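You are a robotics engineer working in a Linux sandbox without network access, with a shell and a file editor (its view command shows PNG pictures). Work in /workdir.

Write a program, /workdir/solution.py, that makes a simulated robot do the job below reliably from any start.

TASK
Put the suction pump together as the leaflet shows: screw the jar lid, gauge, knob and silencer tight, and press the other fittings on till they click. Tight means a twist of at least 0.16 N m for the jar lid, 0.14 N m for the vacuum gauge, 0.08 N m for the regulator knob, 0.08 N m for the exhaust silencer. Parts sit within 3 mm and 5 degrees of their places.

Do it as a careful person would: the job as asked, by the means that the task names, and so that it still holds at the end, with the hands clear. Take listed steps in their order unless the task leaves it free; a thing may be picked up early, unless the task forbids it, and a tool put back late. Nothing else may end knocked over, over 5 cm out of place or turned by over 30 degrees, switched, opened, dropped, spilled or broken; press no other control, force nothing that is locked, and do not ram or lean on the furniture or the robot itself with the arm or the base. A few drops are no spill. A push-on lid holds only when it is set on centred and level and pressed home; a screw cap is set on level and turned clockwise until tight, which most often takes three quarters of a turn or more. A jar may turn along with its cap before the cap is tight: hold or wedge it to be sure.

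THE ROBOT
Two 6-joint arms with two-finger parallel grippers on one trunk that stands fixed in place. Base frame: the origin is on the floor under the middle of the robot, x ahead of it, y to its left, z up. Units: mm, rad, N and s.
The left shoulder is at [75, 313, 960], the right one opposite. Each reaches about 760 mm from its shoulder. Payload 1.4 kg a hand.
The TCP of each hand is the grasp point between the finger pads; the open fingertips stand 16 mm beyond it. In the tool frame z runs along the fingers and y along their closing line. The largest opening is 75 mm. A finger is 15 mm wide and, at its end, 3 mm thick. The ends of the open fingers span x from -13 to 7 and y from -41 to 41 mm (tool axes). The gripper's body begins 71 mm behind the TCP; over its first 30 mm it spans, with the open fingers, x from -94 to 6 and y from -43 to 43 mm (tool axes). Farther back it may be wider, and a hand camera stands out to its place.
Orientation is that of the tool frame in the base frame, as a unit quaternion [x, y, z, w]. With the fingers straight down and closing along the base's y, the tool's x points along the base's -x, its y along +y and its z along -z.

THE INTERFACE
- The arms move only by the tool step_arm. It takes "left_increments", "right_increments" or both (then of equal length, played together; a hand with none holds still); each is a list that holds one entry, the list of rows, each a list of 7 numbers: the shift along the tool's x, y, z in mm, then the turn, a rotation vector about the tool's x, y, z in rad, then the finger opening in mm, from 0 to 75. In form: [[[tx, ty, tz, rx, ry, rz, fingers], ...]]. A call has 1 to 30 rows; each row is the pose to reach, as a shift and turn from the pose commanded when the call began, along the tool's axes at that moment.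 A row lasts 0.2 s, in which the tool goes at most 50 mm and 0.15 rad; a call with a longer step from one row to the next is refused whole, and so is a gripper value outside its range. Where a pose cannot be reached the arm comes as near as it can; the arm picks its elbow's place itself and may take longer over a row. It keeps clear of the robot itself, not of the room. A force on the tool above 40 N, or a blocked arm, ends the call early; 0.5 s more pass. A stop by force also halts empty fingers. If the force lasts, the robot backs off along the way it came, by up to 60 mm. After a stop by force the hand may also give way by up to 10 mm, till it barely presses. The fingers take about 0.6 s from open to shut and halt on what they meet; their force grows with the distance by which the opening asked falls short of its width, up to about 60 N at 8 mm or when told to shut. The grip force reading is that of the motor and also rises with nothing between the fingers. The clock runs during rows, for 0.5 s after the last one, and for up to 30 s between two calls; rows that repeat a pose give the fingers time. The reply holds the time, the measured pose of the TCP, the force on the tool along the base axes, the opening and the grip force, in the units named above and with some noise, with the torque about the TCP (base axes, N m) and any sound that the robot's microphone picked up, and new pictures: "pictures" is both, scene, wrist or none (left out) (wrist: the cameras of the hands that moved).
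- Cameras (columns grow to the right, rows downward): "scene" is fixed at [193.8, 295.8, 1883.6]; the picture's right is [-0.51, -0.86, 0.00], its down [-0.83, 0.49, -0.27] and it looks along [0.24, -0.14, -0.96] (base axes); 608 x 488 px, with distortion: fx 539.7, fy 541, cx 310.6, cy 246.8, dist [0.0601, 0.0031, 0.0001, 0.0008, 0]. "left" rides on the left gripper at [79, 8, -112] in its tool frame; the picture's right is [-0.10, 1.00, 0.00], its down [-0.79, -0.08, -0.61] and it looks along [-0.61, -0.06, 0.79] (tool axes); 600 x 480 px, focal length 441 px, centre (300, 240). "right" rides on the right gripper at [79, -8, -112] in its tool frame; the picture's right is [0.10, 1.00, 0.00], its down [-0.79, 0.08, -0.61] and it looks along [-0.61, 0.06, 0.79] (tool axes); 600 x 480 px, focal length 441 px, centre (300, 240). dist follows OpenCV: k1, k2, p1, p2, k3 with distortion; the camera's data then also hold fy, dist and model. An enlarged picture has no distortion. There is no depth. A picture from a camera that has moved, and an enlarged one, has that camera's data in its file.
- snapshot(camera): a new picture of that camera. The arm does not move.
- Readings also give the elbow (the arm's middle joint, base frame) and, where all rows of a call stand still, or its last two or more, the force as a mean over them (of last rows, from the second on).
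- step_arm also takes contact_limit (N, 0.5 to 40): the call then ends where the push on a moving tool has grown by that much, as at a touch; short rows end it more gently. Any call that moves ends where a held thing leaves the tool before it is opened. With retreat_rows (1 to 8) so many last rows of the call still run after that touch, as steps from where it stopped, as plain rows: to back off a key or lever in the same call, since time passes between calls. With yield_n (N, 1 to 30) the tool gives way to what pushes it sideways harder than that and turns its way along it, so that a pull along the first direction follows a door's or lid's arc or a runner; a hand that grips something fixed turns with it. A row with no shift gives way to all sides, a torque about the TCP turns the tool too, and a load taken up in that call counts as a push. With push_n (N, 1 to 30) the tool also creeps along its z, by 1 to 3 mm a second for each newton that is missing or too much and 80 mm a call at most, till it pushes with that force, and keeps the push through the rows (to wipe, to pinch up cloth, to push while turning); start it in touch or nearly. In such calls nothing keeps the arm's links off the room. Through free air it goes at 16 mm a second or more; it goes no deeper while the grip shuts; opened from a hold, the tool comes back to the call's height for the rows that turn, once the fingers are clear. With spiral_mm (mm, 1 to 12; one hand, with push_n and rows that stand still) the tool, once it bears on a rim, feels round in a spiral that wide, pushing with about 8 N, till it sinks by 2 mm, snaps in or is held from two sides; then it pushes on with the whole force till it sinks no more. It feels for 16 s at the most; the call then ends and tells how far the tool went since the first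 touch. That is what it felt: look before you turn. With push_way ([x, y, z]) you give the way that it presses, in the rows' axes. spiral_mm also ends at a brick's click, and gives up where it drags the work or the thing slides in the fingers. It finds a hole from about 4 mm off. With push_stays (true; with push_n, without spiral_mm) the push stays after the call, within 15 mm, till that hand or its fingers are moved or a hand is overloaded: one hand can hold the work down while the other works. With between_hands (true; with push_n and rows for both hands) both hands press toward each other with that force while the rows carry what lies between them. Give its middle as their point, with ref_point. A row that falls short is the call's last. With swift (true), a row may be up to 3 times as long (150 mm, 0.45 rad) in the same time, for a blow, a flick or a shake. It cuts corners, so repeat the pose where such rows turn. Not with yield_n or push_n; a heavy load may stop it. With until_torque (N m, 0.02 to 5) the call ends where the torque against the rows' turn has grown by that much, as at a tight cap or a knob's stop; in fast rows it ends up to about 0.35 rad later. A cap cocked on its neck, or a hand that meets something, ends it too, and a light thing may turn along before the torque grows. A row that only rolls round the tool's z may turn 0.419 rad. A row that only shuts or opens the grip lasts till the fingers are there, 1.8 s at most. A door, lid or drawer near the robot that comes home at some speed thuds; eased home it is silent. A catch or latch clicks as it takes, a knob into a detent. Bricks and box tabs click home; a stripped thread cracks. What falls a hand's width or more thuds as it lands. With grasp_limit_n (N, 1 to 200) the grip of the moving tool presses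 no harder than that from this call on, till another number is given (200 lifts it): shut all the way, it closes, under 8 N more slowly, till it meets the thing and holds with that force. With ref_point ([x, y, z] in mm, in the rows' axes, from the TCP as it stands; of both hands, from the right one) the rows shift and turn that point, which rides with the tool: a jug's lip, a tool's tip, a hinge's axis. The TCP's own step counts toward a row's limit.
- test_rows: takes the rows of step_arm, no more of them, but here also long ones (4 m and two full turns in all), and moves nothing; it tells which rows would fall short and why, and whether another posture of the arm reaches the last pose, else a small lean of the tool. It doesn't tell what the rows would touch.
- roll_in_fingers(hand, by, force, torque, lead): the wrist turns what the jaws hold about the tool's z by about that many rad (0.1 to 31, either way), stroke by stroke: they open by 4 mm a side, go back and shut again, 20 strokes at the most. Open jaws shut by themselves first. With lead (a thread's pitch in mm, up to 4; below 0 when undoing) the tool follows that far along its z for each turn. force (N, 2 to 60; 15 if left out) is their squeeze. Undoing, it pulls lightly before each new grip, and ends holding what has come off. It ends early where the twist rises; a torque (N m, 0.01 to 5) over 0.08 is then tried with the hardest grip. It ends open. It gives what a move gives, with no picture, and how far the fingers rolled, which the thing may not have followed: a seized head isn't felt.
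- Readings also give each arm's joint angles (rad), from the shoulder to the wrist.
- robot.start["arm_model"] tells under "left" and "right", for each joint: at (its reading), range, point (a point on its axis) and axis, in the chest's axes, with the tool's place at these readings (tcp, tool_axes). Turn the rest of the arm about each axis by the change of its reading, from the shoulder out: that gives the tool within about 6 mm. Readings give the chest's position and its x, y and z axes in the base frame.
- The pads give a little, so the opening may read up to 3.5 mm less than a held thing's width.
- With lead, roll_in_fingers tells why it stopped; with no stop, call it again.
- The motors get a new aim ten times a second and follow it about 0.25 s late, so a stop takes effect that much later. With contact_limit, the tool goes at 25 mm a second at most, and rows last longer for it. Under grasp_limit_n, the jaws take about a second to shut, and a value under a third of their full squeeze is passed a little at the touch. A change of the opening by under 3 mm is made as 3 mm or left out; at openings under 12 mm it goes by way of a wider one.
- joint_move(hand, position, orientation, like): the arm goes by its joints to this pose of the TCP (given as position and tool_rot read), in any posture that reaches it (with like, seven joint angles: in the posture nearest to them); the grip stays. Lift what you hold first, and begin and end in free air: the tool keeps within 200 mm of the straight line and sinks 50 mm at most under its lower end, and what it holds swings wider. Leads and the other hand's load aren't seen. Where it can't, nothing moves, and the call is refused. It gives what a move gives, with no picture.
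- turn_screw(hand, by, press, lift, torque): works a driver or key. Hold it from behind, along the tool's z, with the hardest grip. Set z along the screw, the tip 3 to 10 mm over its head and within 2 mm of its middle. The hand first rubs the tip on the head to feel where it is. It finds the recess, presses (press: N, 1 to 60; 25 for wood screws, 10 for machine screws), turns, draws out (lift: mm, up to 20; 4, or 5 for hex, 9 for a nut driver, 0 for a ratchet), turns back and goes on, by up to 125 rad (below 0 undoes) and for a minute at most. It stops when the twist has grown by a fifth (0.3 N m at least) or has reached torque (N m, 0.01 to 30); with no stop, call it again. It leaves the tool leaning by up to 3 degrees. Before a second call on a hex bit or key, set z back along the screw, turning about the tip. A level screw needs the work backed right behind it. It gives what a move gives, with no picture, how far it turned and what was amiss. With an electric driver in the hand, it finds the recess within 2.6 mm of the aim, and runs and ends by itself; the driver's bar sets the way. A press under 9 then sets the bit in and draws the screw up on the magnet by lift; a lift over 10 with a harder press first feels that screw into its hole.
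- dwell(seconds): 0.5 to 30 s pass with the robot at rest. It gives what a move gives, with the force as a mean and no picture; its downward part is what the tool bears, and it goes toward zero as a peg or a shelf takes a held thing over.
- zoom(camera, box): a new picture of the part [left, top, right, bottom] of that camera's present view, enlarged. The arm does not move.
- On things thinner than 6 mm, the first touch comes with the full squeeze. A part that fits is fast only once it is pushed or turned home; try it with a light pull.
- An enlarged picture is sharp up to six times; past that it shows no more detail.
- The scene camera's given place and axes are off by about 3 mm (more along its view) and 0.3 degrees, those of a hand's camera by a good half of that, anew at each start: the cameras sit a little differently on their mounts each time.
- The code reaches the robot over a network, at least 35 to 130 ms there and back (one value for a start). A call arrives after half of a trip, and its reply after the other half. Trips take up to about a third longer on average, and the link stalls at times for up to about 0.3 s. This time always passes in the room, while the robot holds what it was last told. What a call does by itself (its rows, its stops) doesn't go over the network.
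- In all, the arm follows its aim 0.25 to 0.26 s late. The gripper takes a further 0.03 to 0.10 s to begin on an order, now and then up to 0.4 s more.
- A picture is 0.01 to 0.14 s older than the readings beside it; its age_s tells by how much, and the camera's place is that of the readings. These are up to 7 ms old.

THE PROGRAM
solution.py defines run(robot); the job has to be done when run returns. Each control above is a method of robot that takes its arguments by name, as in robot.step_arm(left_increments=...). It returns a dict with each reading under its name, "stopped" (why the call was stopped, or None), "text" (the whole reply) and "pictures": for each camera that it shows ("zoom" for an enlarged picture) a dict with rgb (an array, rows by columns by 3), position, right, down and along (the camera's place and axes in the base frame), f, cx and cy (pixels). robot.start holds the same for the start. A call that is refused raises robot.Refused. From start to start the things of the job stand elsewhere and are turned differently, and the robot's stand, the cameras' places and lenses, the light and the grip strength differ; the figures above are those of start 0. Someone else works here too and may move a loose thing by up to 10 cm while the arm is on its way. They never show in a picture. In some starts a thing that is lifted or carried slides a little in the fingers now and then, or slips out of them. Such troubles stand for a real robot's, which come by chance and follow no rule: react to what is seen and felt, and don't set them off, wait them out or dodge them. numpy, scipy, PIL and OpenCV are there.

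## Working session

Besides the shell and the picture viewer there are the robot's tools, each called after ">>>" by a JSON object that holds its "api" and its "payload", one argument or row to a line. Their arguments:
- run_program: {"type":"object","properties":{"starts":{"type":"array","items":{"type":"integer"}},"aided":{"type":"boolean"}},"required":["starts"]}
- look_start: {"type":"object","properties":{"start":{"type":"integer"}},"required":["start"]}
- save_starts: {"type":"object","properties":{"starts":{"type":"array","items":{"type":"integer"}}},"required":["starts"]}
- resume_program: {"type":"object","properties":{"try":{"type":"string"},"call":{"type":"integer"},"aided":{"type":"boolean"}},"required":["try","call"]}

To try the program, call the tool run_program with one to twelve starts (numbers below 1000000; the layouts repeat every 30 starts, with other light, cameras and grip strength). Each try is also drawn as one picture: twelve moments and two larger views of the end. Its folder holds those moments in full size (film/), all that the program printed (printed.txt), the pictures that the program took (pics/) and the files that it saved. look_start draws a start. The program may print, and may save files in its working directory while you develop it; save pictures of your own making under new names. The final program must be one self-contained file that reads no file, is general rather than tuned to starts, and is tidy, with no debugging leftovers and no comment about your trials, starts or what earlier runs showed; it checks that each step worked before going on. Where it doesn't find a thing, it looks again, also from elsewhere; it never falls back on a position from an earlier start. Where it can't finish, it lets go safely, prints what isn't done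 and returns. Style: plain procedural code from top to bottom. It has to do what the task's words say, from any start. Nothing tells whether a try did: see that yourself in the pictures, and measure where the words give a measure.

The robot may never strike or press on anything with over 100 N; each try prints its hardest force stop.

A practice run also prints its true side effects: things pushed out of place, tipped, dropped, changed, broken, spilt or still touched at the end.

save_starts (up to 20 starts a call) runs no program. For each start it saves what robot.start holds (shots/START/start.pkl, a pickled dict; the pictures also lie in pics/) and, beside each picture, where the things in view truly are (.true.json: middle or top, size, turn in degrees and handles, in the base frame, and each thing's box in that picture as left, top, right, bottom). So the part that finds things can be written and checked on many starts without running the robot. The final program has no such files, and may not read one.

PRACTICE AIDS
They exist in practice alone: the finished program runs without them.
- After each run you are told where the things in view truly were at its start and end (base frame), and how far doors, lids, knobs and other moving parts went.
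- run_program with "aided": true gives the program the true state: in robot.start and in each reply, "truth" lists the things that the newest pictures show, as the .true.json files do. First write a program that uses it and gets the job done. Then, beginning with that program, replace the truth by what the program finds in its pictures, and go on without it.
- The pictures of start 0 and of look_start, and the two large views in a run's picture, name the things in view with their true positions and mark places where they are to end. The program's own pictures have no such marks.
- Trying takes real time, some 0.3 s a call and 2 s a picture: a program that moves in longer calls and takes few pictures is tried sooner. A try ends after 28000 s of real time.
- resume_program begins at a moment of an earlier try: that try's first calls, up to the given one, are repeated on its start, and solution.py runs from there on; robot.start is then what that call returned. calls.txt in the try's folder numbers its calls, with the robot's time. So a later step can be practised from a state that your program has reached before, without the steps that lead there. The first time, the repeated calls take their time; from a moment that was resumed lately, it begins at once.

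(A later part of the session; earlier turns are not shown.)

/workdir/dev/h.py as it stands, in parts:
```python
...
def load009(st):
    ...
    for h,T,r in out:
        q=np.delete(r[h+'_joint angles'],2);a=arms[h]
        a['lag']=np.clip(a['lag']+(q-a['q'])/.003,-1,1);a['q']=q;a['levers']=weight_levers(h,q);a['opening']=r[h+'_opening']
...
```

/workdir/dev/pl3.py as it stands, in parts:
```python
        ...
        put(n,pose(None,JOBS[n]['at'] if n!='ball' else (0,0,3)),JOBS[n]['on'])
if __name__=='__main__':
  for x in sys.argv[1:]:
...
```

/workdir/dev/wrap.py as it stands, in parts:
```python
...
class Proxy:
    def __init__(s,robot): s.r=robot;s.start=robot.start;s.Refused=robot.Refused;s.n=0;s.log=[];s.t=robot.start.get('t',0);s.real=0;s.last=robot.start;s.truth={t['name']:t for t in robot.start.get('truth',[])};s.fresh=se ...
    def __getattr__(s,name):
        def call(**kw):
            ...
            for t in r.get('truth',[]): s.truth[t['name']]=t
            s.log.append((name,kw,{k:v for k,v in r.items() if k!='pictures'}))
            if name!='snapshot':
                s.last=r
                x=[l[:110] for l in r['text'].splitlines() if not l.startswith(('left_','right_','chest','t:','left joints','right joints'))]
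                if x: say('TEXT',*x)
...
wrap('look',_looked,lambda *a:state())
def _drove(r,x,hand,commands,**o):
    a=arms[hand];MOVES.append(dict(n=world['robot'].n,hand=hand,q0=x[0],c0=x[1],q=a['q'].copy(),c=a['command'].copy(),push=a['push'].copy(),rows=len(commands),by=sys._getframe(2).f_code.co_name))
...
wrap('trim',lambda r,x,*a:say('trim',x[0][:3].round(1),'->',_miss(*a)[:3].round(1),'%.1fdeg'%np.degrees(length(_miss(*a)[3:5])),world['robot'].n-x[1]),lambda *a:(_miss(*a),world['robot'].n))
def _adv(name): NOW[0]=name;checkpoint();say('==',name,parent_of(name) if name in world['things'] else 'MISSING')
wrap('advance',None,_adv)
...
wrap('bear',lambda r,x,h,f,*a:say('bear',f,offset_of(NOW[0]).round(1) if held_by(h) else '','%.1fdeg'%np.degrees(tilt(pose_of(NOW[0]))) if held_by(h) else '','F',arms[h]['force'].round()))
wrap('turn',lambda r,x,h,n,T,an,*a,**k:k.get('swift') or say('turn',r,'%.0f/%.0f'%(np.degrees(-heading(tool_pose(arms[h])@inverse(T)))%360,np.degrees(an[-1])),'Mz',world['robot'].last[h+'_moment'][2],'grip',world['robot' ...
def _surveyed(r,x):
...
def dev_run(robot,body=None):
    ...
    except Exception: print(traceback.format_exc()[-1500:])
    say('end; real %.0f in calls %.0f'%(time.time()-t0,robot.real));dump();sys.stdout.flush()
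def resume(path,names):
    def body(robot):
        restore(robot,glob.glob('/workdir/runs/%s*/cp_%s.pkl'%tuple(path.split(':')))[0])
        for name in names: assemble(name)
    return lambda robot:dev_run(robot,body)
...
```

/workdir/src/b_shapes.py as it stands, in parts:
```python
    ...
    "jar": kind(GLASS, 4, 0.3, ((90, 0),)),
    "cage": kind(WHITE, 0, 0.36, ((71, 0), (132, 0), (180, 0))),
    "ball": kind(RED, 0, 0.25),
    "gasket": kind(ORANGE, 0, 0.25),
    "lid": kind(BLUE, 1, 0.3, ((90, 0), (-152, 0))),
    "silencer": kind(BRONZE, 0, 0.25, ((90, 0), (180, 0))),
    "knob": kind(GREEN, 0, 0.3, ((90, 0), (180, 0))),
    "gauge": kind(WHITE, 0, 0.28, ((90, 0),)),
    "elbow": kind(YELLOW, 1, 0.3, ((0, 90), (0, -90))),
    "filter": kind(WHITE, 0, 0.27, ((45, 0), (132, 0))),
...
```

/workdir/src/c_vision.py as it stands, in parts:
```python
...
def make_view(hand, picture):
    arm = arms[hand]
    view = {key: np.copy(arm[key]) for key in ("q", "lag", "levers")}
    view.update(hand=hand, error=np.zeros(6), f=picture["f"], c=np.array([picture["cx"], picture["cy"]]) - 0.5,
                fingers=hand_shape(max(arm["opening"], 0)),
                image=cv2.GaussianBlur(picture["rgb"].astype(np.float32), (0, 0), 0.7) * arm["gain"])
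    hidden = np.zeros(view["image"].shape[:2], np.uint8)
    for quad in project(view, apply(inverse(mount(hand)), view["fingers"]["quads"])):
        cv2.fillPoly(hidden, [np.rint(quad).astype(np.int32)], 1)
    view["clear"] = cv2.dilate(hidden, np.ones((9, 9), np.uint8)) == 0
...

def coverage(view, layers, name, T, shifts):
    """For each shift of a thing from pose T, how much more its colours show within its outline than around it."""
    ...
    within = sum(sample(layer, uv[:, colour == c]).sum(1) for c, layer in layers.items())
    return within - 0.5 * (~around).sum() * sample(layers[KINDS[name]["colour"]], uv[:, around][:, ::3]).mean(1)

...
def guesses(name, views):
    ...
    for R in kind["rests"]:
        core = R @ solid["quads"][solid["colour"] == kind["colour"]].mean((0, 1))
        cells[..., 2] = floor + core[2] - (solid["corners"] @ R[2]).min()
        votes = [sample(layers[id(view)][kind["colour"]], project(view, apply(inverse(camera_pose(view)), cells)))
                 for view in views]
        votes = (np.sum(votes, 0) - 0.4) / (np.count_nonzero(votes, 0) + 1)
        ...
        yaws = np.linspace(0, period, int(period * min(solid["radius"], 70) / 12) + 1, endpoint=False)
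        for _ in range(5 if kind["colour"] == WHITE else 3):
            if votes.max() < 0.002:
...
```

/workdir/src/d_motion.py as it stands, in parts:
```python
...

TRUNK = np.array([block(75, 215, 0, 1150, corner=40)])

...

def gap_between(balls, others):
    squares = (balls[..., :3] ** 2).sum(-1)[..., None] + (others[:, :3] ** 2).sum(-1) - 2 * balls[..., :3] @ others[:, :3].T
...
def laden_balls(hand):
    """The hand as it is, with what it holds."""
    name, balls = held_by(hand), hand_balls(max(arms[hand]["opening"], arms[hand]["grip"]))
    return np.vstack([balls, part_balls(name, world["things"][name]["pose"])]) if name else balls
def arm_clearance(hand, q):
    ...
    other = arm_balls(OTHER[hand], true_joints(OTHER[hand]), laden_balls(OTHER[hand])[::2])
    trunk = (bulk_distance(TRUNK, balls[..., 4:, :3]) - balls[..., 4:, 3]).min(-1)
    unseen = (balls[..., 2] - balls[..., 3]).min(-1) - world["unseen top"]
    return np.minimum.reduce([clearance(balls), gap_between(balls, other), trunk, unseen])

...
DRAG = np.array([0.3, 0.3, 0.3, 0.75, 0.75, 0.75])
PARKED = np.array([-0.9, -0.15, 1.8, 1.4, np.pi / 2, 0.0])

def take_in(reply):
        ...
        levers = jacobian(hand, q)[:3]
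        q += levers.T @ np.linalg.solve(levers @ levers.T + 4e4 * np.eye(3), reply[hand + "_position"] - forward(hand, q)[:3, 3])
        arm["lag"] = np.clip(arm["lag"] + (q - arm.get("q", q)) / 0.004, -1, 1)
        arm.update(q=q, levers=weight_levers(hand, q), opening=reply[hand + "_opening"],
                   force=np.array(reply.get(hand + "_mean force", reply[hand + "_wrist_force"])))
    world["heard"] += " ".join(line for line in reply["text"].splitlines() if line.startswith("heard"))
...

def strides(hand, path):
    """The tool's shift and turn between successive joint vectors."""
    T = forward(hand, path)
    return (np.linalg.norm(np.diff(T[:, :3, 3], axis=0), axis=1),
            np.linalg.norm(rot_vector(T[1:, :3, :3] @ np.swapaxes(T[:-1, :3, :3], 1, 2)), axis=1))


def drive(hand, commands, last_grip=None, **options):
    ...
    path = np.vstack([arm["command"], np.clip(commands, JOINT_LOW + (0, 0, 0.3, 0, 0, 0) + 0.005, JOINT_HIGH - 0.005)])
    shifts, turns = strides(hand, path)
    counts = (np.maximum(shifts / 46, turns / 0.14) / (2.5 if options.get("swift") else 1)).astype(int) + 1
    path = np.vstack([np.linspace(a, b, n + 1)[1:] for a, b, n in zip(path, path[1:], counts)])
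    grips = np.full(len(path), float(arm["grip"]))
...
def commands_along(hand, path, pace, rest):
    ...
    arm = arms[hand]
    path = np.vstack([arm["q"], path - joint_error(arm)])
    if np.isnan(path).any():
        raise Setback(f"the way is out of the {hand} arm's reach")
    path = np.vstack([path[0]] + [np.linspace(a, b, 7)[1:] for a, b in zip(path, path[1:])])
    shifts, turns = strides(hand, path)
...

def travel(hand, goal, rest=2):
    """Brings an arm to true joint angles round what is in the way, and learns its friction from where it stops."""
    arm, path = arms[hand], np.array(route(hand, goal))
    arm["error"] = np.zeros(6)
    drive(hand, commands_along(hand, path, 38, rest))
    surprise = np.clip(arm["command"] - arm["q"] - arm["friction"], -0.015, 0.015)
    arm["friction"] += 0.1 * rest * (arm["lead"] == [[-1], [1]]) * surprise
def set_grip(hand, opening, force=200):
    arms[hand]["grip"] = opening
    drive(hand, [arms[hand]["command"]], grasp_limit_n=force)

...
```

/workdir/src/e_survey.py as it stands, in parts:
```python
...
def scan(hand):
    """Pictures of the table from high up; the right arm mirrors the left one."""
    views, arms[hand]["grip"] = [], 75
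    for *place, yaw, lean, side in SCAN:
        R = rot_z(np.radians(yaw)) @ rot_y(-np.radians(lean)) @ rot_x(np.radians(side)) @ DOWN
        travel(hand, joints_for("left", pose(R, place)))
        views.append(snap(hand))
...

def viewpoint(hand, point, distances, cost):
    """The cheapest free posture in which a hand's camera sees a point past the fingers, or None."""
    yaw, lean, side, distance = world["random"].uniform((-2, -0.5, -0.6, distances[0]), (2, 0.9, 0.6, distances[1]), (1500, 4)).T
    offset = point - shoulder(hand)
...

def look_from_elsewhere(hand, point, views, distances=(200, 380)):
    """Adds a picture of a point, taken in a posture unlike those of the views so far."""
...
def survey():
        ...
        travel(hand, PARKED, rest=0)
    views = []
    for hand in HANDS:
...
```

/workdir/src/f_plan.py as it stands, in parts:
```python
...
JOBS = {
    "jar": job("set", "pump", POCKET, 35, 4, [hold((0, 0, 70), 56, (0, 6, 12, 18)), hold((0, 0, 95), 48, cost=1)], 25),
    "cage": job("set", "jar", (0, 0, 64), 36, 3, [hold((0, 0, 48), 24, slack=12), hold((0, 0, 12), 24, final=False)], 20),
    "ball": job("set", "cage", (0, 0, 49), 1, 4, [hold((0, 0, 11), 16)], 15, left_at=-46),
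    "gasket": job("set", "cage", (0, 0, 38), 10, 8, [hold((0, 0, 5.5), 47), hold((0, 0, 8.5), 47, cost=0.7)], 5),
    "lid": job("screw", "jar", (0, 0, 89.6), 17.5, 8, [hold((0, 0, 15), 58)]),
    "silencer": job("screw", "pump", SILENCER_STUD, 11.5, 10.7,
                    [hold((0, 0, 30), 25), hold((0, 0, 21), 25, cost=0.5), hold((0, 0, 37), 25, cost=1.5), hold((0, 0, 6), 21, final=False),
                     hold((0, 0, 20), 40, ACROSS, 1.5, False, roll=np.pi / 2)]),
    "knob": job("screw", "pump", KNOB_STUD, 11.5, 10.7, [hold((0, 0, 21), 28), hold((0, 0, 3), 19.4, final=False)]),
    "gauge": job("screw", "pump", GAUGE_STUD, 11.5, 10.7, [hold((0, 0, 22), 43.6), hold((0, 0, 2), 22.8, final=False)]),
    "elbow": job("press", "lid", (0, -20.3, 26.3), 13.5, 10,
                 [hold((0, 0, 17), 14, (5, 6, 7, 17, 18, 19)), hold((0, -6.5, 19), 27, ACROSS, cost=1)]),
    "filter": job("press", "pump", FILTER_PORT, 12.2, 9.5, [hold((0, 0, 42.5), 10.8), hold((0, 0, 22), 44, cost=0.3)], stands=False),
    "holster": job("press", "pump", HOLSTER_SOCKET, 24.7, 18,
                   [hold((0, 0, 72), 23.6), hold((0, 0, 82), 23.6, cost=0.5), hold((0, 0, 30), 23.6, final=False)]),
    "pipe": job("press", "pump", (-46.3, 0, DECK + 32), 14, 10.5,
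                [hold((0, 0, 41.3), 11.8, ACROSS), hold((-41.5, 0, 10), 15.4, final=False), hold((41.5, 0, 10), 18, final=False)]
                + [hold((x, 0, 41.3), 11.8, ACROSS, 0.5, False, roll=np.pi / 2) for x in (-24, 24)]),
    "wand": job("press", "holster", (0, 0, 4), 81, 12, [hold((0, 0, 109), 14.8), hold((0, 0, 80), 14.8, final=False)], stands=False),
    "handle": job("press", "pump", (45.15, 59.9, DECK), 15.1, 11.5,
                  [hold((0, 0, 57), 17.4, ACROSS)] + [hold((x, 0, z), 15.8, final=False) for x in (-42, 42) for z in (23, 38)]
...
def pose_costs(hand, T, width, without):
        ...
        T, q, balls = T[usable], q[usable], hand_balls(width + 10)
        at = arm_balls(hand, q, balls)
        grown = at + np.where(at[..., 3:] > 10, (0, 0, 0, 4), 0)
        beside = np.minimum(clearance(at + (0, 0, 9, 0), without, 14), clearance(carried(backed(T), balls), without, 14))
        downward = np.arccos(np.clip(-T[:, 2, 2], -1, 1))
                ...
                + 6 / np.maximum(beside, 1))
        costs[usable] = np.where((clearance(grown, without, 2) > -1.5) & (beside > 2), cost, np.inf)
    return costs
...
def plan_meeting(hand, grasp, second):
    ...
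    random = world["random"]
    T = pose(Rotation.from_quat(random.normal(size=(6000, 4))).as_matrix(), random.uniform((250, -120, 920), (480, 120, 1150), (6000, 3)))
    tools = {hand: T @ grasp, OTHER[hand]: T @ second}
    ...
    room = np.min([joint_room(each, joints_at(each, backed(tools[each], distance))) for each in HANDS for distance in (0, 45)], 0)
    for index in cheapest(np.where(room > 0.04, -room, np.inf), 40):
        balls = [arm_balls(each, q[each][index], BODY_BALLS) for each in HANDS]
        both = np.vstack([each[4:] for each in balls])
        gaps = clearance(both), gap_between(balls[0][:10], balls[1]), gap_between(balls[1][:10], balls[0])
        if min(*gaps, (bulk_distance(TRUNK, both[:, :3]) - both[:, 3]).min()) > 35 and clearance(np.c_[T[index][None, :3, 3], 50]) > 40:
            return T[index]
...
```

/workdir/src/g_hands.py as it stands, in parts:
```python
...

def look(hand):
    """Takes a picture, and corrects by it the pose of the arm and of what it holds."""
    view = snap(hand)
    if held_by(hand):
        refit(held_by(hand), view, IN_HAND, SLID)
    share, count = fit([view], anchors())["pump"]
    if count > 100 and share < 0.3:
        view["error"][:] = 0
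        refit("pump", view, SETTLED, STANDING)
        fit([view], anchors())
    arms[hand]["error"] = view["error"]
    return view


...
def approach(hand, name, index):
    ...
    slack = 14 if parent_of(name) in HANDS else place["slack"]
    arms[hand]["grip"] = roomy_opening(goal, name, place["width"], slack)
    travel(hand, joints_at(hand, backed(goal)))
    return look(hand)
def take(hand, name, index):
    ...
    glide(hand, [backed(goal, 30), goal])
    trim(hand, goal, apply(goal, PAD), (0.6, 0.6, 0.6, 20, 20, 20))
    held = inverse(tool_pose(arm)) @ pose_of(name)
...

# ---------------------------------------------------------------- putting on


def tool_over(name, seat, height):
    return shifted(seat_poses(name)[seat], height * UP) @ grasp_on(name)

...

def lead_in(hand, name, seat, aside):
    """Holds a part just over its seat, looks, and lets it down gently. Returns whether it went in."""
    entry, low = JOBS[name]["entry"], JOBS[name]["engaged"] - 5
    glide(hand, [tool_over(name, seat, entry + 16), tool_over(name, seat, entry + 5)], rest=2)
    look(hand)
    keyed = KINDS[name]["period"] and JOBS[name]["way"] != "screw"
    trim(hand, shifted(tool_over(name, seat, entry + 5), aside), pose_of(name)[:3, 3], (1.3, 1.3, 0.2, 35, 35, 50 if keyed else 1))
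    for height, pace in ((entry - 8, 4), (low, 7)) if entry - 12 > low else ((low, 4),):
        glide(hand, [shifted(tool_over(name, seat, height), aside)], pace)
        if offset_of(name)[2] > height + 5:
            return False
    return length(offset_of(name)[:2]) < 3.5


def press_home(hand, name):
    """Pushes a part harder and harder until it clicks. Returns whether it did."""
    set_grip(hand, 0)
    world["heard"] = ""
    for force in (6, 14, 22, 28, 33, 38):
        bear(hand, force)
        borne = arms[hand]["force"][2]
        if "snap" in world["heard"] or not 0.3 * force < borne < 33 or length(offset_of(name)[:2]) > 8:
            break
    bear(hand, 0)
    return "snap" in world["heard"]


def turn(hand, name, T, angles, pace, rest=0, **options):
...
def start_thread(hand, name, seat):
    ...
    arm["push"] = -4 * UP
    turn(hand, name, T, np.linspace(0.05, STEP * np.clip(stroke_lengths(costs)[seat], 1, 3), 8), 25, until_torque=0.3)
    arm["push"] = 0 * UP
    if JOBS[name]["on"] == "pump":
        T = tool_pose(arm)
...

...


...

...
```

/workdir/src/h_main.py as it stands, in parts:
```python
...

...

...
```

```bash
cd /workdir && cat > dev/ed.py <<'EOF'
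"""tiny edit helper: with F('d') as f: f.sub(a,b); f.fn('name',text)"""
import glob,re
class F:
    def __init__(s,k): s.p=glob.glob(f'/workdir/src/{k}_*.py')[0] if '/' not in k else k;s.s=open(s.p).read()
    def __enter__(s): return s
    def __exit__(s,t,*a):
        if t is None: open(s.p,'w').write(s.s)
    def sub(s,a,b,n=1):
        assert s.s.count(a)==n,(s.s.count(a),a);s.s=s.s.replace(a,b)
    def fn(s,name,text):
        m=re.search(r'^def %s\(.*?(?=\n\n\n|\n*\Z)'%name,s.s,re.S|re.M);assert m,name
        s.s=s.s[:m.start()]+text.strip('\n')+s.s[m.end():] if text else s.s[:m.start()]+s.s[m.end():].lstrip('\n')
EOF
python - <<'EOF'
exec(open('/workdir/dev/ed.py').read())
with F('b') as f:
    f.fn('kind','''
def kind(colours, fold, proof, leans=()):
    """A thing's telling colours, its symmetry about its axis (0 if round), how much outline proves it, and how it may lie."""
    rests = [np.eye(3)] + [rot_about(np.radians((*lean, 0))) for lean in leans]
    return {"colours": np.atleast_1d(colours), "period": 2 * np.pi / fold if fold else 0, "rests": rests, "proof": proof}''')
    f.sub('((71, 0), (132, 0), (180, 0))','((71, 0), (138, 0), (180, 0))')
    f.sub('((90, 0), (-152, 0))','((90, 0), (-152, 0), (0, 152), (0, -152))')
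    f.sub('kind(GREEN, 0, 0.3, ((90, 0), (180, 0)))','kind(GREEN, 0, 0.3, ((73, 0), (90, 0), (180, 0)))')
    f.sub('kind(WHITE, 0, 0.28, ((90, 0),))','kind((WHITE, BRASS), 0, 0.28, ((54, 0), (90, 0), (180, 0)))')
    f.sub('((0, 90), (0, -90))','((18, 88), (18, -88), (180, 0))')
with F('c') as f:
    f.sub('def coverage(view, layers, name, T, shifts):','''def telling_colour(name, R):
    """The first of a thing's telling colours that shows from above when it is turned by R."""
    solid = SHAPES[name]
    return max(KINDS[name]["colours"], key=lambda colour: (solid["normals"][solid["colour"] == colour] @ R[2]).max() > 0.3)


def coverage(view, layers, name, T, shifts):''')
    f.sub('layers[KINDS[name]["colour"]]','layers[telling_colour(name, T[:3, :3])]')
    f.sub('''        core = R @ solid["quads"][solid["colour"] == kind["colour"]].mean((0, 1))''','''        colour = telling_colour(name, R)
        core = R @ solid["quads"][solid["colour"] == colour].mean((0, 1))''')
    f.sub('''[kind["colour"]], project(view, apply(inverse(camera_pose(view)), cells)))
                 for view in views]''','''[colour], project(view, apply(inverse(camera_pose(view)), cells))) for view in views]''')
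    f.sub('5 if kind["colour"] == WHITE','5 if colour == WHITE')
with F('d') as f:
    f.sub('TRUNK = np.array([block(75, 215, 0, 1150, corner=40)])','''TRUNK = np.array([block(165, 435, 790, 890), drum(145, 0, 880), drum(60, 880, 1900), drum(65, 880, 990, 60, 300),
                  drum(65, 880, 990, 60, -300)])''')
    f.sub('def gap_between(','''def trunk_gap(balls):
    """How far an arm's balls keep from the robot's trunk, from the forearm on."""
    return (bulk_distance(TRUNK, balls[..., 4::2, :3]) - balls[..., 4::2, 3]).min(-1)


def gap_between(''')
    f.sub('''    trunk = (bulk_distance(TRUNK, balls[..., 4:, :3]) - balls[..., 4:, 3]).min(-1)
''','')
    f.sub('gap_between(balls, other), trunk, unseen]','gap_between(balls, other), trunk_gap(balls) + 15, unseen]')
    f.fn('drive','''
def drive(hand, commands, opening=None, **options):
    """Sends the motors through joint commands, one row each unless a step is too long; half-way the opening may change.

    Returns whether a torque limit among the options ended the move.
    """
    arm = arms[hand]
    path = np.vstack([arm["command"], np.clip(commands, JOINT_LOW + (0, 0, 0.3, 0, 0, 0) + 0.005, JOINT_HIGH - 0.005)])
    counts = (strides(hand, path) / (115 if options.get("swift") else 45)).astype(int) + 1
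    path = np.vstack([np.linspace(a, b, n + 1)[1:] for a, b, n in zip(path, path[1:], counts)])
    grips = np.full(len(path), float(arm["grip"]))
    if opening is not None:
        arm["grip"] = grips[len(path) // 2:] = opening
    for piece in np.array_split(np.arange(len(path)), (len(path) + 29) // 30):
        steps = inverse(forward(hand, arm["command"])) @ forward(hand, path[piece])
        rows = np.c_[steps[:, :3, 3], rot_vector(steps[:, :3, :3]), grips[piece]]
        reply = take_in(world["robot"].step_arm(**{hand + "_increments": [rows.tolist()]}, **options))
        arm["command"], stopped = path[piece[-1]], reply["stopped"]
        if stopped:
            for each in HANDS:
                rest_here(each)
            if "left the tool" in stopped and held_by(hand):
                lose(held_by(hand))
            if "torque" not in stopped:
                raise Setback(f"the {hand} arm was {stopped}")
            return True
        if "out of reach" in reply["text"]:
            rest_here(hand)
    return False''')
    f.fn('strides','''
def strides(hand, path):
    """The size of each step between joint vectors: the tool's shift in mm, or what its or a joint's turn is worth."""
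    T = forward(hand, path)
    turns = rot_vector(T[1:, :3, :3] @ np.swapaxes(T[:-1, :3, :3], 1, 2))
    return np.maximum.reduce([np.linalg.norm(np.diff(T[:, :3, 3], axis=0), axis=1), 310 * np.linalg.norm(turns, axis=1),
                              200 * np.abs(np.diff(path, axis=0)).max(1)])''')
    f.sub('''    shifts, turns = strides(hand, path)
    rows = np.maximum.reduce([shifts, turns * 310, np.abs(np.diff(path, axis=0)).max(1) * 200]) / pace
    clock = np.r_[0, np.cumsum(rows + 1e-9)]''','''    clock = np.r_[0, np.cumsum(strides(hand, path) / pace + 1e-9)]''')
    f.sub('''    if np.isnan(path).any():
        raise Setback(f"the way is out of the {hand} arm's reach")
''','')
    f.sub('''    path = np.vstack([arm["q"], path - joint_error(arm)])
''','''    if joint_room(hand, path).min() < -0.15:
        raise Setback(f"the way is out of the {hand} arm's reach")
    path = np.vstack([arm["q"], path - joint_error(arm)])
''')
    f.fn('route','''
def is_free(hand, a, b, ends):
    """Whether the way from one posture to another keeps 28 mm clear, or near a route's ends as clear as these are."""
    path = np.linspace(a, b, int(np.abs(b - a) @ SWEEP) + 3)
    for part in (path[1::5], path):
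        places = forward(hand, part)[:, :3, 3]
        needed = np.minimum(28, np.min([gap - 2 + 0.2 * np.linalg.norm(places - end, axis=1) for end, gap in ends], 0))
        if (arm_clearance(hand, part) < needed).any():
            return False
    return not held_by(hand) or places[:, 0].min() > min(260, *(end[0] - 10 for end, _ in ends))


def route(hand, goal):
    """Joint waypoints to a goal, from two trees of free ways that grow about the straight one until they meet."""
    start, random = true_joints(hand), world["random"]
    ends = [(forward(hand, q)[:3, 3], arm_clearance(hand, q)) for q in (start, goal)]
    if is_free(hand, start, goal, ends):
        return [goal]
    trees = [[[start]], [[goal]]]
    for attempt in range(1600):
        aside = random.normal(size=6) * (0.4, 0.4, 0.5, 0.6, 0.5, 0.4) - (0, 0.4, 0, 0, 0, 0)
        aim = np.clip(start + (goal - start) * random.uniform() + (0.1 + attempt / 700) * aside, JOINT_LOW + 0.12, JOINT_HIGH - 0.12)
        ways = [min(tree, key=lambda way: np.abs(way[-1] - aim) @ SWEEP) for tree in trees]
        grown, other = ways[attempt % 2], ways[1 - attempt % 2]
        via = grown[-1] + (aim - grown[-1]) * random.uniform(0.2, 1)
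        if joint_room(hand, via) > 0 and is_free(hand, grown[-1], via, ends):
            trees[attempt % 2].append(grown + [via])
            if is_free(hand, via, other[-1], ends):
                return shortened(hand, ways[0] + [via] + ways[1][::-1], ends)
    raise Setback(f"no free way for the {hand} arm")


def shortened(hand, way, ends):
    """The waypoints after the first that can't be left out."""
    if len(way) == 1:
        return []
    farthest = next(k for k in range(len(way) - 1, 0, -1) if k == 1 or is_free(hand, way[0], way[k], ends))
    return [way[farthest]] + shortened(hand, way[farthest:], ends)''')
    f.sub('PARKED = ','SWEEP = np.array([20, 20, 16, 9, 7, 5])\nPARKED = ')
    f.sub('def travel(hand, goal, rest=2):','def travel(hand, goal, opening=None, rest=2):')
    f.sub('''    arm, path = arms[hand], np.array(route(hand, goal))
    arm["error"] = np.zeros(6)
    drive(hand, commands_along(hand, path, 38, rest))
''','''    arm = arms[hand]
    arm["opening"] = max(arm["opening"], opening or 0)
    path = np.array(route(hand, goal))
    arm["error"] = np.zeros(6)
    drive(hand, commands_along(hand, path, 38, rest), opening)
    if np.abs(true_joints(hand) - goal).max() > 0.1:
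        raise Setback(f"the {hand} arm didn't get where it was sent")
''')
    f.sub('hand_balls(max(arms[hand]["opening"], arms[hand]["grip"]))','hand_balls(arms[hand]["opening"])')
with F('e') as f:
    f.sub('views, arms[hand]["grip"] = [], 75','views = []')
    f.sub('pose(R, place)))','pose(R, place)), 75)')
    f.sub('views, distances=(200, 380)):','views, opening, nearest=200):')
    f.sub('viewpoint(hand, point, distances, cost)\n    if goal is not None:\n        travel(hand, goal)','viewpoint(hand, point, (nearest, 380), cost)\n    if goal is not None:\n        travel(hand, goal, opening)')
    f.sub('''            arms[hand]["grip"] = opening
            look_from_elsewhere(hand, middle_of("pump") + 45 * UP, views)''','''            look_from_elsewhere(hand, middle_of("pump") + 45 * UP, views, opening)''')
with F('f') as f:
    f.fn('job','''
def job(way, on, at, entry, rest, holds, squeeze=30, stands=True):
    """How a part is fitted, on what and where, and how far above that it first touches and comes to rest."""
    return {"way": way, "on": on, "at": np.array(at, float), "entry": entry, "rest": rest, "holds": holds, "squeeze": squeeze,
            "stands": stands}''')
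    f.sub('POCKET, 35, 4,','POCKET, 35, 0,');f.sub('36, 3, [','36, 0, [');f.sub('job("set", "cage", (0, 0, 49), 1, 4,','job("lay", "cage", (0, 0, 49), 1, 3,')
    f.sub(', left_at=-46','');f.sub('job("set", "cage", (0, 0, 38), 10, 8,','job("lay", "cage", (0, 0, 38), 10, 7,');f.sub('17.5, 8,','17.5, 4,')
    f.sub('SILENCER_STUD, 11.5, 10.7','SILENCER_STUD, 11.5, 4');f.sub('KNOB_STUD, 11.5, 10.7','KNOB_STUD, 11.5, 8');f.sub('GAUGE_STUD, 11.5, 10.7','GAUGE_STUD, 11.5, 3')
    f.sub('13.5, 10,','13.5, 8,');f.sub('12.2, 9.5,','12.2, 8,');f.sub('job("press", "pump", HOLSTER_SOCKET, 24.7, 18,','job("set", "pump", HOLSTER_SOCKET, 24.7, 0,')
    f.sub('14, 10.5,','14, 8,');f.sub('job("press", "holster", (0, 0, 4), 81, 12,','job("set", "holster", (0, 0, 4), 81, 0,');f.sub('15.1, 11.5,','15.1, 9,')
    f.sub('''(clearance(grown, without, 2) > -1.5) & (beside > 2), cost''','''(clearance(grown, without, 2) > -1.5) & (beside > 2) & (trunk_gap(behind) > 3), cost''')
    f.sub('''        at = arm_balls(hand, q, balls)
''','''        at, behind = arm_balls(hand, q, balls), carried(backed(T), balls)
''')
    f.sub('clearance(carried(backed(T), balls), without, 14)','clearance(behind, without, 14)')
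    f.sub('''        both = np.vstack([each[4:] for each in balls])
        gaps = clearance(both), gap_between(balls[0][:10], balls[1]), gap_between(balls[1][:10], balls[0])
        if min(*gaps, (bulk_distance(TRUNK, both[:, :3]) - both[:, 3]).min()) > 35 and clearance(np.c_[T[index][None, :3, 3], 50]) > 40:''','''        gaps = [min(clearance(own), trunk_gap(own), gap_between(own[:10], other)) for own, other in (balls, balls[::-1])]
        if min(gaps) > 35 and clearance(np.c_[T[index][None, :3, 3], 50]) > 40:''')
    f.sub('np.where(room > 0.04, -room, np.inf)','np.where(room > 0.04, T[:, 2, 3] / 1500 - np.minimum(room, 0.25), np.inf)')
    f.sub('(250, -120, 920), (480, 120, 1150)','(300, -120, 880), (520, 120, 1150)')
with F('g') as f:
    f.fn('look','''
def look(hand):
    """Takes a picture, and corrects by it the pose of the arm and of what it holds."""
    view = snap(hand)
    if held_by(hand):
        refit(held_by(hand), view, IN_HAND, SLID)
    support = fit([view], anchors())
    shares, counts = np.array([support[name] for name in ["pump"] + world["fitted"]]).T
    if counts.sum() > 100 and shares @ counts < 0.18 * counts.sum():
        world["lost"]["pump"] = middle_of("pump")
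        raise Setback("the pump has moved")
    arms[hand]["error"] = view["error"]
    return view''')
    f.fn('search','''
def look_round(place):
    """Pictures of a place from several sides, by the hand that is busy or else the nearer one."""
    hand, views = min(HANDS, key=lambda each: 0 if held_by(each) else length(shoulder(each) - place)), []
    clear_away(OTHER[hand])
    for _ in range(4):
        look_from_elsewhere(hand, np.r_[place[:2], floor_height(place) + 30], views, None if held_by(hand) else 75, 260)
    return views


def search(name):
    """Looks for a thing round the place where it was last, and then all over the table."""
    place = world["lost"].pop(name, None)
    world["unseen top"] = TABLE_Z + 100
    try:
        views = [] if place is None else look_round(place)
        if name == "pump":
            best_of(name, [pose_of(name)] + guesses(name, views)[:2], views, STANDING, WIDEST)
        fit(views, anchors())
        if name != "pump" and not (views and find(name, views)):
            for hand in HANDS:
                clear_away(OTHER[hand])
                views += scan(hand)
            fit(views, anchors())
            find(name, views)
    finally:
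        world["unseen top"] = TABLE_Z - 60''')
    f.sub('''    arms[hand]["grip"] = roomy_opening(goal, name, place["width"], slack)
    travel(hand, joints_at(hand, backed(goal)))''','''    travel(hand, joints_at(hand, backed(goal)), roomy_opening(goal, name, place["width"], slack))''')
    f.sub('''    trim(hand, goal, apply(goal, PAD)''','''    if length(difference(goal, tool_pose(arm))[:3]) > 12:
        raise Setback("something is in the hand's way")
    trim(hand, goal, apply(goal, PAD)''')
    f.fn('let_go','''
def withdraw(hand):
    """Backs the hand off, or lifts it if it holds something, as far as it gains room by that."""
    T = tool_pose(arms[hand])
    ways = np.array([shifted(T, way * UP) if held_by(hand) else backed(T, way) for way in (60, 50, 40, 30, 15)])
    ways = ways[joint_room(hand, joints_at(hand, ways)) > -0.02]
    if len(ways):
        glide(hand, [ways[np.rint(arm_clearance(hand, joints_at(hand, ways)) / 4).argmax()]], 16, rest=2)


def let_go(hand, name, slack=20):
    set_grip(hand, roomy_opening(tool_pose(arms[hand]), name, arms[hand]["opening"] + 2, slack))
    withdraw(hand)''')
    f.fn('lead_in','''
def lead_in(hand, name, seat, aside):
    """Holds a part just over its seat, looks, and lets it down gently. Returns whether it went in."""
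    entry, rest = JOBS[name]["entry"], JOBS[name]["rest"]
    glide(hand, [tool_over(name, seat, entry + 16), tool_over(name, seat, entry + 5)], rest=2)
    look(hand)
    keyed = KINDS[name]["period"] and JOBS[name]["way"] != "screw"
    trim(hand, shifted(tool_over(name, seat, entry + 5), aside), pose_of(name)[:3, 3], (1.3, 1.3, 0.2, 35, 35, 50 if keyed else 1))
    if entry > rest + 20:
        glide(hand, [shifted(tool_over(name, seat, entry - 16), aside)], 4)
        if offset_of(name)[2] > entry - 4:
            return False
    glide(hand, [shifted(tool_over(name, seat, rest - 4), aside)], 7 if entry > rest + 20 else 4)
    return length(offset_of(name)[:2]) < 4 and offset_of(name)[2] < max(entry + 1, rest + 2)''')
    f.fn('press_home','''
def press_home(hand, name):
    """Pushes a part down; one that clicks harder and harder until it does. Returns whether it went home."""
    clicks = JOBS[name]["way"] == "press"
    if clicks:
        set_grip(hand, 0)
    world["heard"] = ""
    for force in (7, 14, 20, 25, 30, 34, 38) if clicks else (7, 12):
        bear(hand, force)
        if "snap" in world["heard"] or not 0.5 * force - 5 < arms[hand]["force"][2] < 33:
            break
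    bear(hand, 0)
    return "snap" in world["heard"] if clicks else abs(offset_of(name)[2]) < 4''')
    f.fn('put_on','''
def put_on(hand, name, seat):
    """Brings a held part to its seat, presses it home or starts its thread, and lets it go."""
    work = JOBS[name]
    travel(hand, joints_at(hand, tool_over(name, seat, work["entry"] + 22)))
    look(hand)
    for attempt in range(6):
        aside = rot_z(2.4 * attempt) @ (0.9 * np.sqrt(max(attempt - 1, 0)), 0, 0)
        if not lead_in(hand, name, seat, aside):
            continue
        if work["way"] == "lay" or (start_thread(hand, name, seat) if work["way"] == "screw" else press_home(hand, name)):
            put(name, shifted(seat_poses(name)[seat], -46 * UP if name == "ball" else 0))
            pass_to(name, work["on"])
            return let_go(hand, name)
    raise Setback("it doesn't go in")''')
    f.sub('T, wide, stops = pose_of(name) @ grasps_of(name)[index], min','T, wide, stops = shifted(pose_of(name), 2.5 * UP) @ grasps_of(name)[index], min')
    f.sub('\n\n\nTWIST = 1250','');f.sub('# ---------------------------------------------------------------- putting on\n','''# ---------------------------------------------------------------- putting on

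# The growth of torque (N m) that means tight, and the squeeze times width (N mm) that makes the pads slip at about twice that.
TIGHT, TWIST = 0.3, 1250
''');f.sub('until_torque=0.3','until_torque=TIGHT',2)
with F('h') as f:
    f.sub('return share > 0.12','return share > 0.2')
    f.sub(f.s[f.s.index('            T = tool_pose(arm)\n'):f.s.index('\n\n\ndef advance')],'            withdraw(hand)')
    f.sub('''    if name not in world["things"]:
        search(name)''','''    if "pump" in world["lost"]:
        search("pump")
    elif name not in world["things"]:
        search(name)''')
    f.fn('assemble','''
def assemble(name):
    searches = 0
    for _ in range(20):
        searches = 0 if name in world["things"] else searches + 1
        if name in world["fitted"] or searches > 2:
            return
        if not attempt(name, advance, name):
            attempt("backing off", recover)
    if parent_of(name) in HANDS:
        attempt(name, lay_aside, parent_of(name), name)''')
with F('/workdir/dev/wrap.py') as f:
    f.sub("s.log=[]","s.log={}");f.sub("s.log.append((name,kw,{k:v for k,v in r.items() if k!='pictures'}))","s.log[s.n]=(name,kw,{k:v for k,v in r.items() if k!='pictures'})")
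    f.sub("def _adv(name): NOW[0]=name;checkpoint();","COUNT={}\ndef _adv(name):\n    COUNT[name]=COUNT.get(name,0)+1;COUNT.setdefault(name+'t',world['robot'].t);checkpoint()\n    assert COUNT[name]<13 and world['robot'].t-COUNT[name+'t']<330,'abort'\n    NOW[0]=name;")
    f.sub("x=[l[:110] for l in r['text'].splitlines() if not l.startswith(","x=[l[:110] for l in r['text'].splitlines() if 'torque grew' not in l and not l.startswith(")
EOF
cat > solution.py <<'EOF'
exec(open('/workdir/dev/h.py').read());exec(open('/workdir/dev/wrap.py').read())
def run(robot): dev_run(robot)
EOF
cp solution.py dev/full.py
cat > dev/rt.py <<'EOF'
exec(open('/workdir/dev/h.py').read())
(w,a),n,tr=pickle.load(open('/workdir/runs/026_start7/cp_2530.pkl','rb'));world.update(w);arms.update(a)
for h in HANDS:
  for i in range(3):
    t0=time.time();r=route(h,PARKED);p=np.vstack([true_joints(h)]+r);print(h,arm_clearance(h,true_joints(h)).round(1),len(r),'%.1fs'%(time.time()-t0),forward(h,p)[:,:3,3].round().astype(int).tolist())
EOF
python dev/rt.py
```

```text
left 14.4 2 0.9s [[438, 158, 1051], [449, 191, 1065], [189, 463, 1018]]
left 14.4 2 0.8s [[438, 158, 1051], [444, 172, 1066], [189, 463, 1018]]
left 14.4 2 0.2s [[438, 158, 1051], [437, 226, 1088], [189, 463, 1018]]
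right 18.0 3 3.5s [[415, 101, 1067], [323, 128, 1083], [428, -39, 1281], [189, -463, 1018]]
right 18.0 3 3.3s [[415, 101, 1067], [369, 103, 1072], [486, -24, 1016], [189, -463, 1018]]
right 18.0 2 9.5s [[415, 101, 1067], [364, 37, 973], [189, -463, 1018]]
```

>>> {"api": "run_program", "payload": {
  "starts": [7,8],
  "aided": true
}}

```text
start 7: the program ran to its end; ended at 4 s after 3 calls; force stops 0; side effects: none; picture: runs/028_start7/film.png
truly, at the start (base frame, mm): pump unit middle [382.0, 15.0, 799.0], turned 172.0 degrees; collection jar middle [479.0, 422.0, 794.0], turned -65.0 degrees; float cage middle [568.0, 438.0, 764.0], turned -167.0 degrees; float ball middle [407.0, 254.0, 753.0], turned -88.0 degrees; jar gasket middle [403.0, 338.0, 756.0], turned -88.0 degrees; wand holster middle [534.0, 323.0, 786.0], turned 34.0 degrees; jar lid middle [395.0, 418.0, 764.0], turned -88.0 degrees; patient elbow middle [309.0, 274.0, 757.0], turned -88.0 degrees; link pipe middle [263.0, -246.0, 766.0], turned -60.0 degrees; vacuum gauge middle [441.0, -311.0, 759.0], turned -92.0 degrees; regulator knob middle [330.0, -326.0, 758.0], turned -52.0 degrees; exhaust silencer middle [368.0, -188.0, 757.0], turned 16.0 degrees; carrying handle middle [545.0, -185.0, 775.0], turned 35.0 degrees; jar tray middle [408.0, 339.0, 752.0], turned -88.0 degrees; fittings tray middle [412.0, -254.0, 762.0], turned -92.0 degrees
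truly, at the end (base frame, mm): pump unit middle [382.0, 15.0, 799.0], turned 172.0 degrees; collection jar middle [479.0, 422.0, 794.0], turned -65.0 degrees; float cage middle [568.0, 438.0, 764.0], turned -167.0 degrees; float ball middle [407.0, 254.0, 753.0], turned -88.0 degrees; jar gasket middle [403.0, 338.0, 756.0], turned -88.0 degrees; wand holster middle [534.0, 323.0, 786.0], turned 34.0 degrees; jar lid middle [395.0, 418.0, 764.0], turned -88.0 degrees; patient elbow middle [309.0, 274.0, 757.0], turned -88.0 degrees; link pipe middle [263.0, -246.0, 766.0], turned -60.0 degrees; vacuum gauge middle [441.0, -311.0, 759.0], turned -92.0 degrees; regulator knob middle [330.0, -326.0, 758.0], turned -52.0 degrees; exhaust silencer middle [368.0, -188.0, 757.0], turned 16.0 degrees; carrying handle middle [545.0, -185.0, 775.0], turned 35.0 degrees; jar tray middle [408.0, 339.0, 752.0], turned -88.0 degrees; fittings tray middle [412.0, -254.0, 762.0], turned -92.0 degrees

start 8: the program ran to its end; ended at 5 s after 3 calls; force stops 0; side effects: none; picture: runs/028_start8/film.png
truly, at the start (base frame, mm): pump unit middle [404.0, 151.0, 799.0], turned 36.0 degrees; collection jar middle [421.0, 553.0, 794.0], turned -93.0 degrees; float cage middle [445.0, 405.0, 768.0], turned 74.0 degrees; float ball middle [316.0, 393.0, 753.0], turned -93.0 degrees; jar gasket middle [321.0, 478.0, 756.0], turned -93.0 degrees; wand holster middle [530.0, 361.0, 783.0], turned -147.0 degrees; suction wand middle [457.0, -238.0, 813.0], turned -90.0 degrees; jar lid middle [321.0, 558.0, 764.0], turned -93.0 degrees; patient elbow middle [222.0, 424.0, 757.0], turned -93.0 degrees; bacteria filter middle [310.0, -78.0, 767.0], turned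 84.0 degrees; link pipe middle [368.0, -270.0, 766.0], turned 59.0 degrees; vacuum gauge middle [412.0, -62.0, 759.0], turned 12.0 degrees; regulator knob middle [417.0, -172.0, 758.0], turned -34.0 degrees; exhaust silencer middle [276.0, -161.0, 756.0], turned 12.0 degrees; carrying handle middle [502.0, -126.0, 775.0], turned -45.0 degrees; fittings tray middle [357.0, -153.0, 762.0], turned -90.0 degrees
truly, at the end (base frame, mm): pump unit middle [404.0, 151.0, 799.0], turned 36.0 degrees; collection jar middle [421.0, 553.0, 794.0], turned -93.0 degrees; float cage middle [445.0, 405.0, 768.0], turned 74.0 degrees; float ball middle [316.0, 393.0, 753.0], turned -93.0 degrees; jar gasket middle [321.0, 478.0, 756.0], turned -93.0 degrees; wand holster middle [530.0, 361.0, 783.0], turned -147.0 degrees; suction wand middle [457.0, -238.0, 813.0], turned -90.0 degrees; jar lid middle [321.0, 558.0, 764.0], turned -93.0 degrees; patient elbow middle [222.0, 424.0, 757.0], turned -93.0 degrees; bacteria filter middle [310.0, -78.0, 767.0], turned 84.0 degrees; link pipe middle [368.0, -270.0, 766.0], turned 59.0 degrees; vacuum gauge middle [412.0, -62.0, 759.0], turned 12.0 degrees; regulator knob middle [417.0, -172.0, 758.0], turned -34.0 degrees; exhaust silencer middle [276.0, -161.0, 756.0], turned 12.0 degrees; carrying handle middle [502.0, -126.0, 775.0], turned -45.0 degrees; fittings tray middle [357.0, -153.0, 762.0], turned -90.0 degrees
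```

```bash
cd /workdir && cat > dev/s.py <<'EOF'
"""s.py RUN: one line per part"""
import sys,glob,re
for d in sorted(sum([glob.glob(f'/workdir/runs/{a}*/o.txt') for a in sys.argv[1:]],[])):
    print('##',d.split('/')[3],end='');cur=None;turns=0
    for l in open(d):
        l=l.rstrip();m=re.match(r' *(\d+) #(\d+) (\S+) ?(.*)',l)
        if not m:
            s=re.match(r'   seat \w+ (.*)',l)
            print(' seat',re.sub(r' +',' ',s[1]),end='') if s else print(' !'+l[:100].split(': ',1)[-1]+'!' if not l.startswith(('  ','Trace','Not','The')) else '\n'+l[:130],end='');continue
        t,n,k,r=m.groups();w=r.split()
        if k=='turn':
            turns+=int(w[1].split('/')[0])%359
            if w[0]=='True': print(' T%d'%turns,end='')
        elif k=='==':
            if w[0]!=cur: cur=w[0];turns=0;print(f'\n{t}s #{n} {cur}:',end='')
            if w[1]=='MISSING': print(f' SEARCH#{n}',end='')
            if w[1] in('left','right'): print(f' {w[1][0].upper()}#{n}',end='')
        elif k=='grasp': print(' %s%s/%s%s'%(w[0][0],w[1],w[2],'' if w[4]=='None' else '('+' '.join(w[4:])+')'),end='')
        elif k=='lead_in': print(' in%.0f'%float(r.split('[')[1].split(']')[0].split()[2]) if w[0]=='True' else ' MISS'+re.sub(r' +',' ',r[r.index('['):r.index(']')+1]),end='')
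        elif k=='bear' and int(w[0])>14: print(' %sN'%w[0],end='')
        elif k=='TEXT': print(' <%s>'%r[:60].replace('heard: ',''),end='')
        elif k=='strokes': print(' st:%s/%s/%s'%(w[0][0],w[1],w[2]),end='')
        elif k in('survey','end;'): print('\n'+l if k=='end;' else l,end='')
    print()
EOF
python dev/s.py 028
```

```text
## 028_start7
Traceback (most recent call last):
  File "<string>", line 74, in dev_run
  File "/workdir/src/h_main.py", line 99, in run
    if attempt("looking round", survey) or attempt("looking round again", survey):
       ~~~~~~~^^^^^^^^^^^^^^^^^^^^^^^^^
  File "/workdir/src/h_main.py", line 78, in attempt
    step(*arguments)
    ~~~~^^^^^^^^^^^^
  File "<string>", line 36, in g
  File "/workdir/src/e_survey.py", line 141, in survey
    travel(hand, PARKED, rest=0)
    ~~~~~~^^^^^^^^^^^^^^^^^^^^^^
  File "/workdir/src/d_motion.py", line 288, in travel
    drive(hand, commands_along(hand, path, 38, rest), opening)
    ~~~~~^^^^^^^^^^^^^^^^^^^^^^^^^^^^^^^^^^^^^^^^^^^^^^^^^^^^^
  File "<string>", line 37, in g !_drove() takes 4 positional arguments but 5 were given! !!
   4 #3 end; real 2 in calls 2
## 028_start8
Traceback (most recent call last):
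  File "<string>", line 74, in dev_run
  File "/workdir/src/h_main.py", line 99, in run
    if attempt("looking round", survey) or attempt("looking round again", survey):
       ~~~~~~~^^^^^^^^^^^^^^^^^^^^^^^^^
  File "/workdir/src/h_main.py", line 78, in attempt
    step(*arguments)
    ~~~~^^^^^^^^^^^^
  File "<string>", line 36, in g
  File "/workdir/src/e_survey.py", line 141, in survey
    travel(hand, PARKED, rest=0)
    ~~~~~~^^^^^^^^^^^^^^^^^^^^^^
  File "/workdir/src/d_motion.py", line 288, in travel
    drive(hand, commands_along(hand, path, 38, rest), opening)
    ~~~~~^^^^^^^^^^^^^^^^^^^^^^^^^^^^^^^^^^^^^^^^^^^^^^^^^^^^^
  File "<string>", line 37, in g !_drove() takes 4 positional arguments but 5 were given! !!
   4 #3 end; real 2 in calls 2
```

```bash
cd /workdir && sed -i 's/def _drove(r,x,hand,commands,\*\*o):/def _drove(r,x,hand,commands,*_,**o):/' dev/wrap.py && cat > dev/dry.py <<'EOF'
"""dry.py ST..: planning-level run with an ideal robot and no vision"""
exec(open('/workdir/dev/h.py').read())
class Fake:
    class Refused(Exception): pass
    def __init__(s): s.q={h:PARKED.copy() for h in HANDS};s.o=dict.fromkeys(HANDS,75);s.t=0;s.turned=0;s.start=s.reply()
    def reply(s,stopped=None,text=''):
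        r=dict(t=s.t,stopped=stopped,text=text)
        for h in HANDS: r.update({h+'_joint angles':np.insert(s.q[h],2,0),h+'_position':forward(h,s.q[h])[:3,3],h+'_opening':s.o[h],h+'_wrist_force':[0,0,5],h+'_moment':[0,0,0],h+'_grip_force':0})
        return r
    def joint_move(s,**k): return s.reply()
    def step_arm(s,**k):
        h='left' if 'left_increments' in k else 'right';rows=np.array(k[h+'_increments'][0]);s.t+=0.2*len(rows)+0.7
        T=forward(h,s.q[h])@pose(Rotation.from_rotvec(np.vstack([np.zeros(3),rows[:,3:6]])).as_matrix(),np.vstack([np.zeros(3),rows[:,:3]]));m=3 if k.get('swift') else 1
        assert len(rows)<=30 and np.linalg.norm(np.diff(T[:,:3,3],axis=0),axis=1).max()<=50*m and np.linalg.norm(rot_vector(T[1:,:3,:3]@np.swapaxes(T[:-1,:3,:3],1,2)),axis=1).max()<=0.15*m,'refused'
        assert 0<=rows[:,6].min() and rows[:,6].max()<=75
        s.q[h]=joints_for(h,T[-1]);assert not np.isnan(s.q[h]).any()
        if rows[-1,6]>0: s.o[h]=rows[-1,6]
        elif 'grasp_limit_n' in k and WIDTH[0]: s.o[h]=WIDTH[0]-1
        if 'until_torque' in k:
            s.turned+=1
            if s.turned>2: return s.reply('torque')
        return s.reply()
WIDTH=[0]
def holding(hand,q,lead=0): return q
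def look(hand): SUP.update({n:(1,1) for n in PARTS+LANDMARKS});return {'image':np.zeros(1)}
def best_of(*a): return 1
def check_seat(*a): return True
def press_home(hand,name): return True
_cb=check_ball
def check_ball(hand):
    try: _cb(hand)
    except KeyError: return True
_st=start_thread
def start_thread(*a): world['robot'].r.turned=0;_st(*a);return True
def search(name): pass
exec(open('/workdir/dev/wrap.py').read())
def checkpoint(): pass
def state(): return None
wrap('take',lambda *a:WIDTH.__setitem__(0,0),lambda h,n,i:WIDTH.__setitem__(0,JOBS[n]['holds'][i[0]]['width']))
wrap('tighten',lambda *a:WIDTH.__setitem__(0,0),lambda n:WIDTH.__setitem__(0,JOBS[n]['holds'][0]['width']))
def setup(things):
    robot=Proxy(Fake());begin(robot);world['things'].update(copy.deepcopy(things));world['unseen top']=680;COUNT.clear()
def things_of(st):
    f=sorted(glob.glob(f'/workdir/data/things{st}.pkl'))
    return pickle.load(open(f[0],'rb')) if f else pickle.load(open(f'/workdir/dev/sv{st}.pkl','rb'))[0]['things']
if __name__=='__main__':
    for st in sys.argv[1:]:
        os.makedirs(f'/workdir/runs/dry{st}_',exist_ok=True);sys.stdout=open(f'/workdir/runs/dry{st}_/o.txt','w');t0=time.time()
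        try:
            setup(things_of(st))
            for n in PARTS: assemble(n)
        except Exception: print(traceback.format_exc()[-900:])
        say('end; real %.0f'%(time.time()-t0),[n for n in PARTS if n not in world['fitted']]);sys.stdout.flush()
EOF
export OMP_NUM_THREADS=1 OPENBLAS_NUM_THREADS=1
python dev/dry.py 8 & python dev/dry.py 7; wait; python dev/s.py dry8;  python dev/s.py dry7 | grep "!\|end;"
```

```text
## dry8_
0s #2 jar: l0/10
Traceback (most recent call last):
  File "/workdir/dev/dry.py", line 51, in <module>
    for n in PARTS: assemble(n)
                    ~~~~~~~~^^^
  File "/workdir/src/h_main.py", line 91, in assemble
    if not attempt(name, advance, name):
           ~~~~~~~^^^^^^^^^^^^^^^^^^^^^
  File "/workdir/src/h_main.py", line 78, in attempt
    step(*arguments)
    ~~~~^^^^^^^^^^^^
  File "<string>", line 36, in g
  File "/workdir/src/h_main.py", line 63, in advance
    pick(name)
    ~~~~^^^^^^
  File "/workdir/src/g_hands.py", line 163, in pick
    view = approach(hand, name, index)
  File "/workdir/src/g_hands.py", line 125, in approach
    return look(hand)
  File "<string>", line 37, in g
  File "<string>", line 45, in _looked !'error'! !!
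   3 #3 end; real 1 ['jar', 'cage', 'ball', 'gasket', 'lid', 'silencer', 'knob', 'gauge', 'elbow', 'filter', 'holster', 'pipe', 'wand', 'handle']
  File "<string>", line 45, in _looked !'error'! !!
   4 #3 end; real 1 ['jar', 'cage', 'ball', 'gasket', 'lid', 'silencer', 'knob', 'gauge', 'elbow', 'filter', 'holster', 'pipe', 'wand', 'handle']
```

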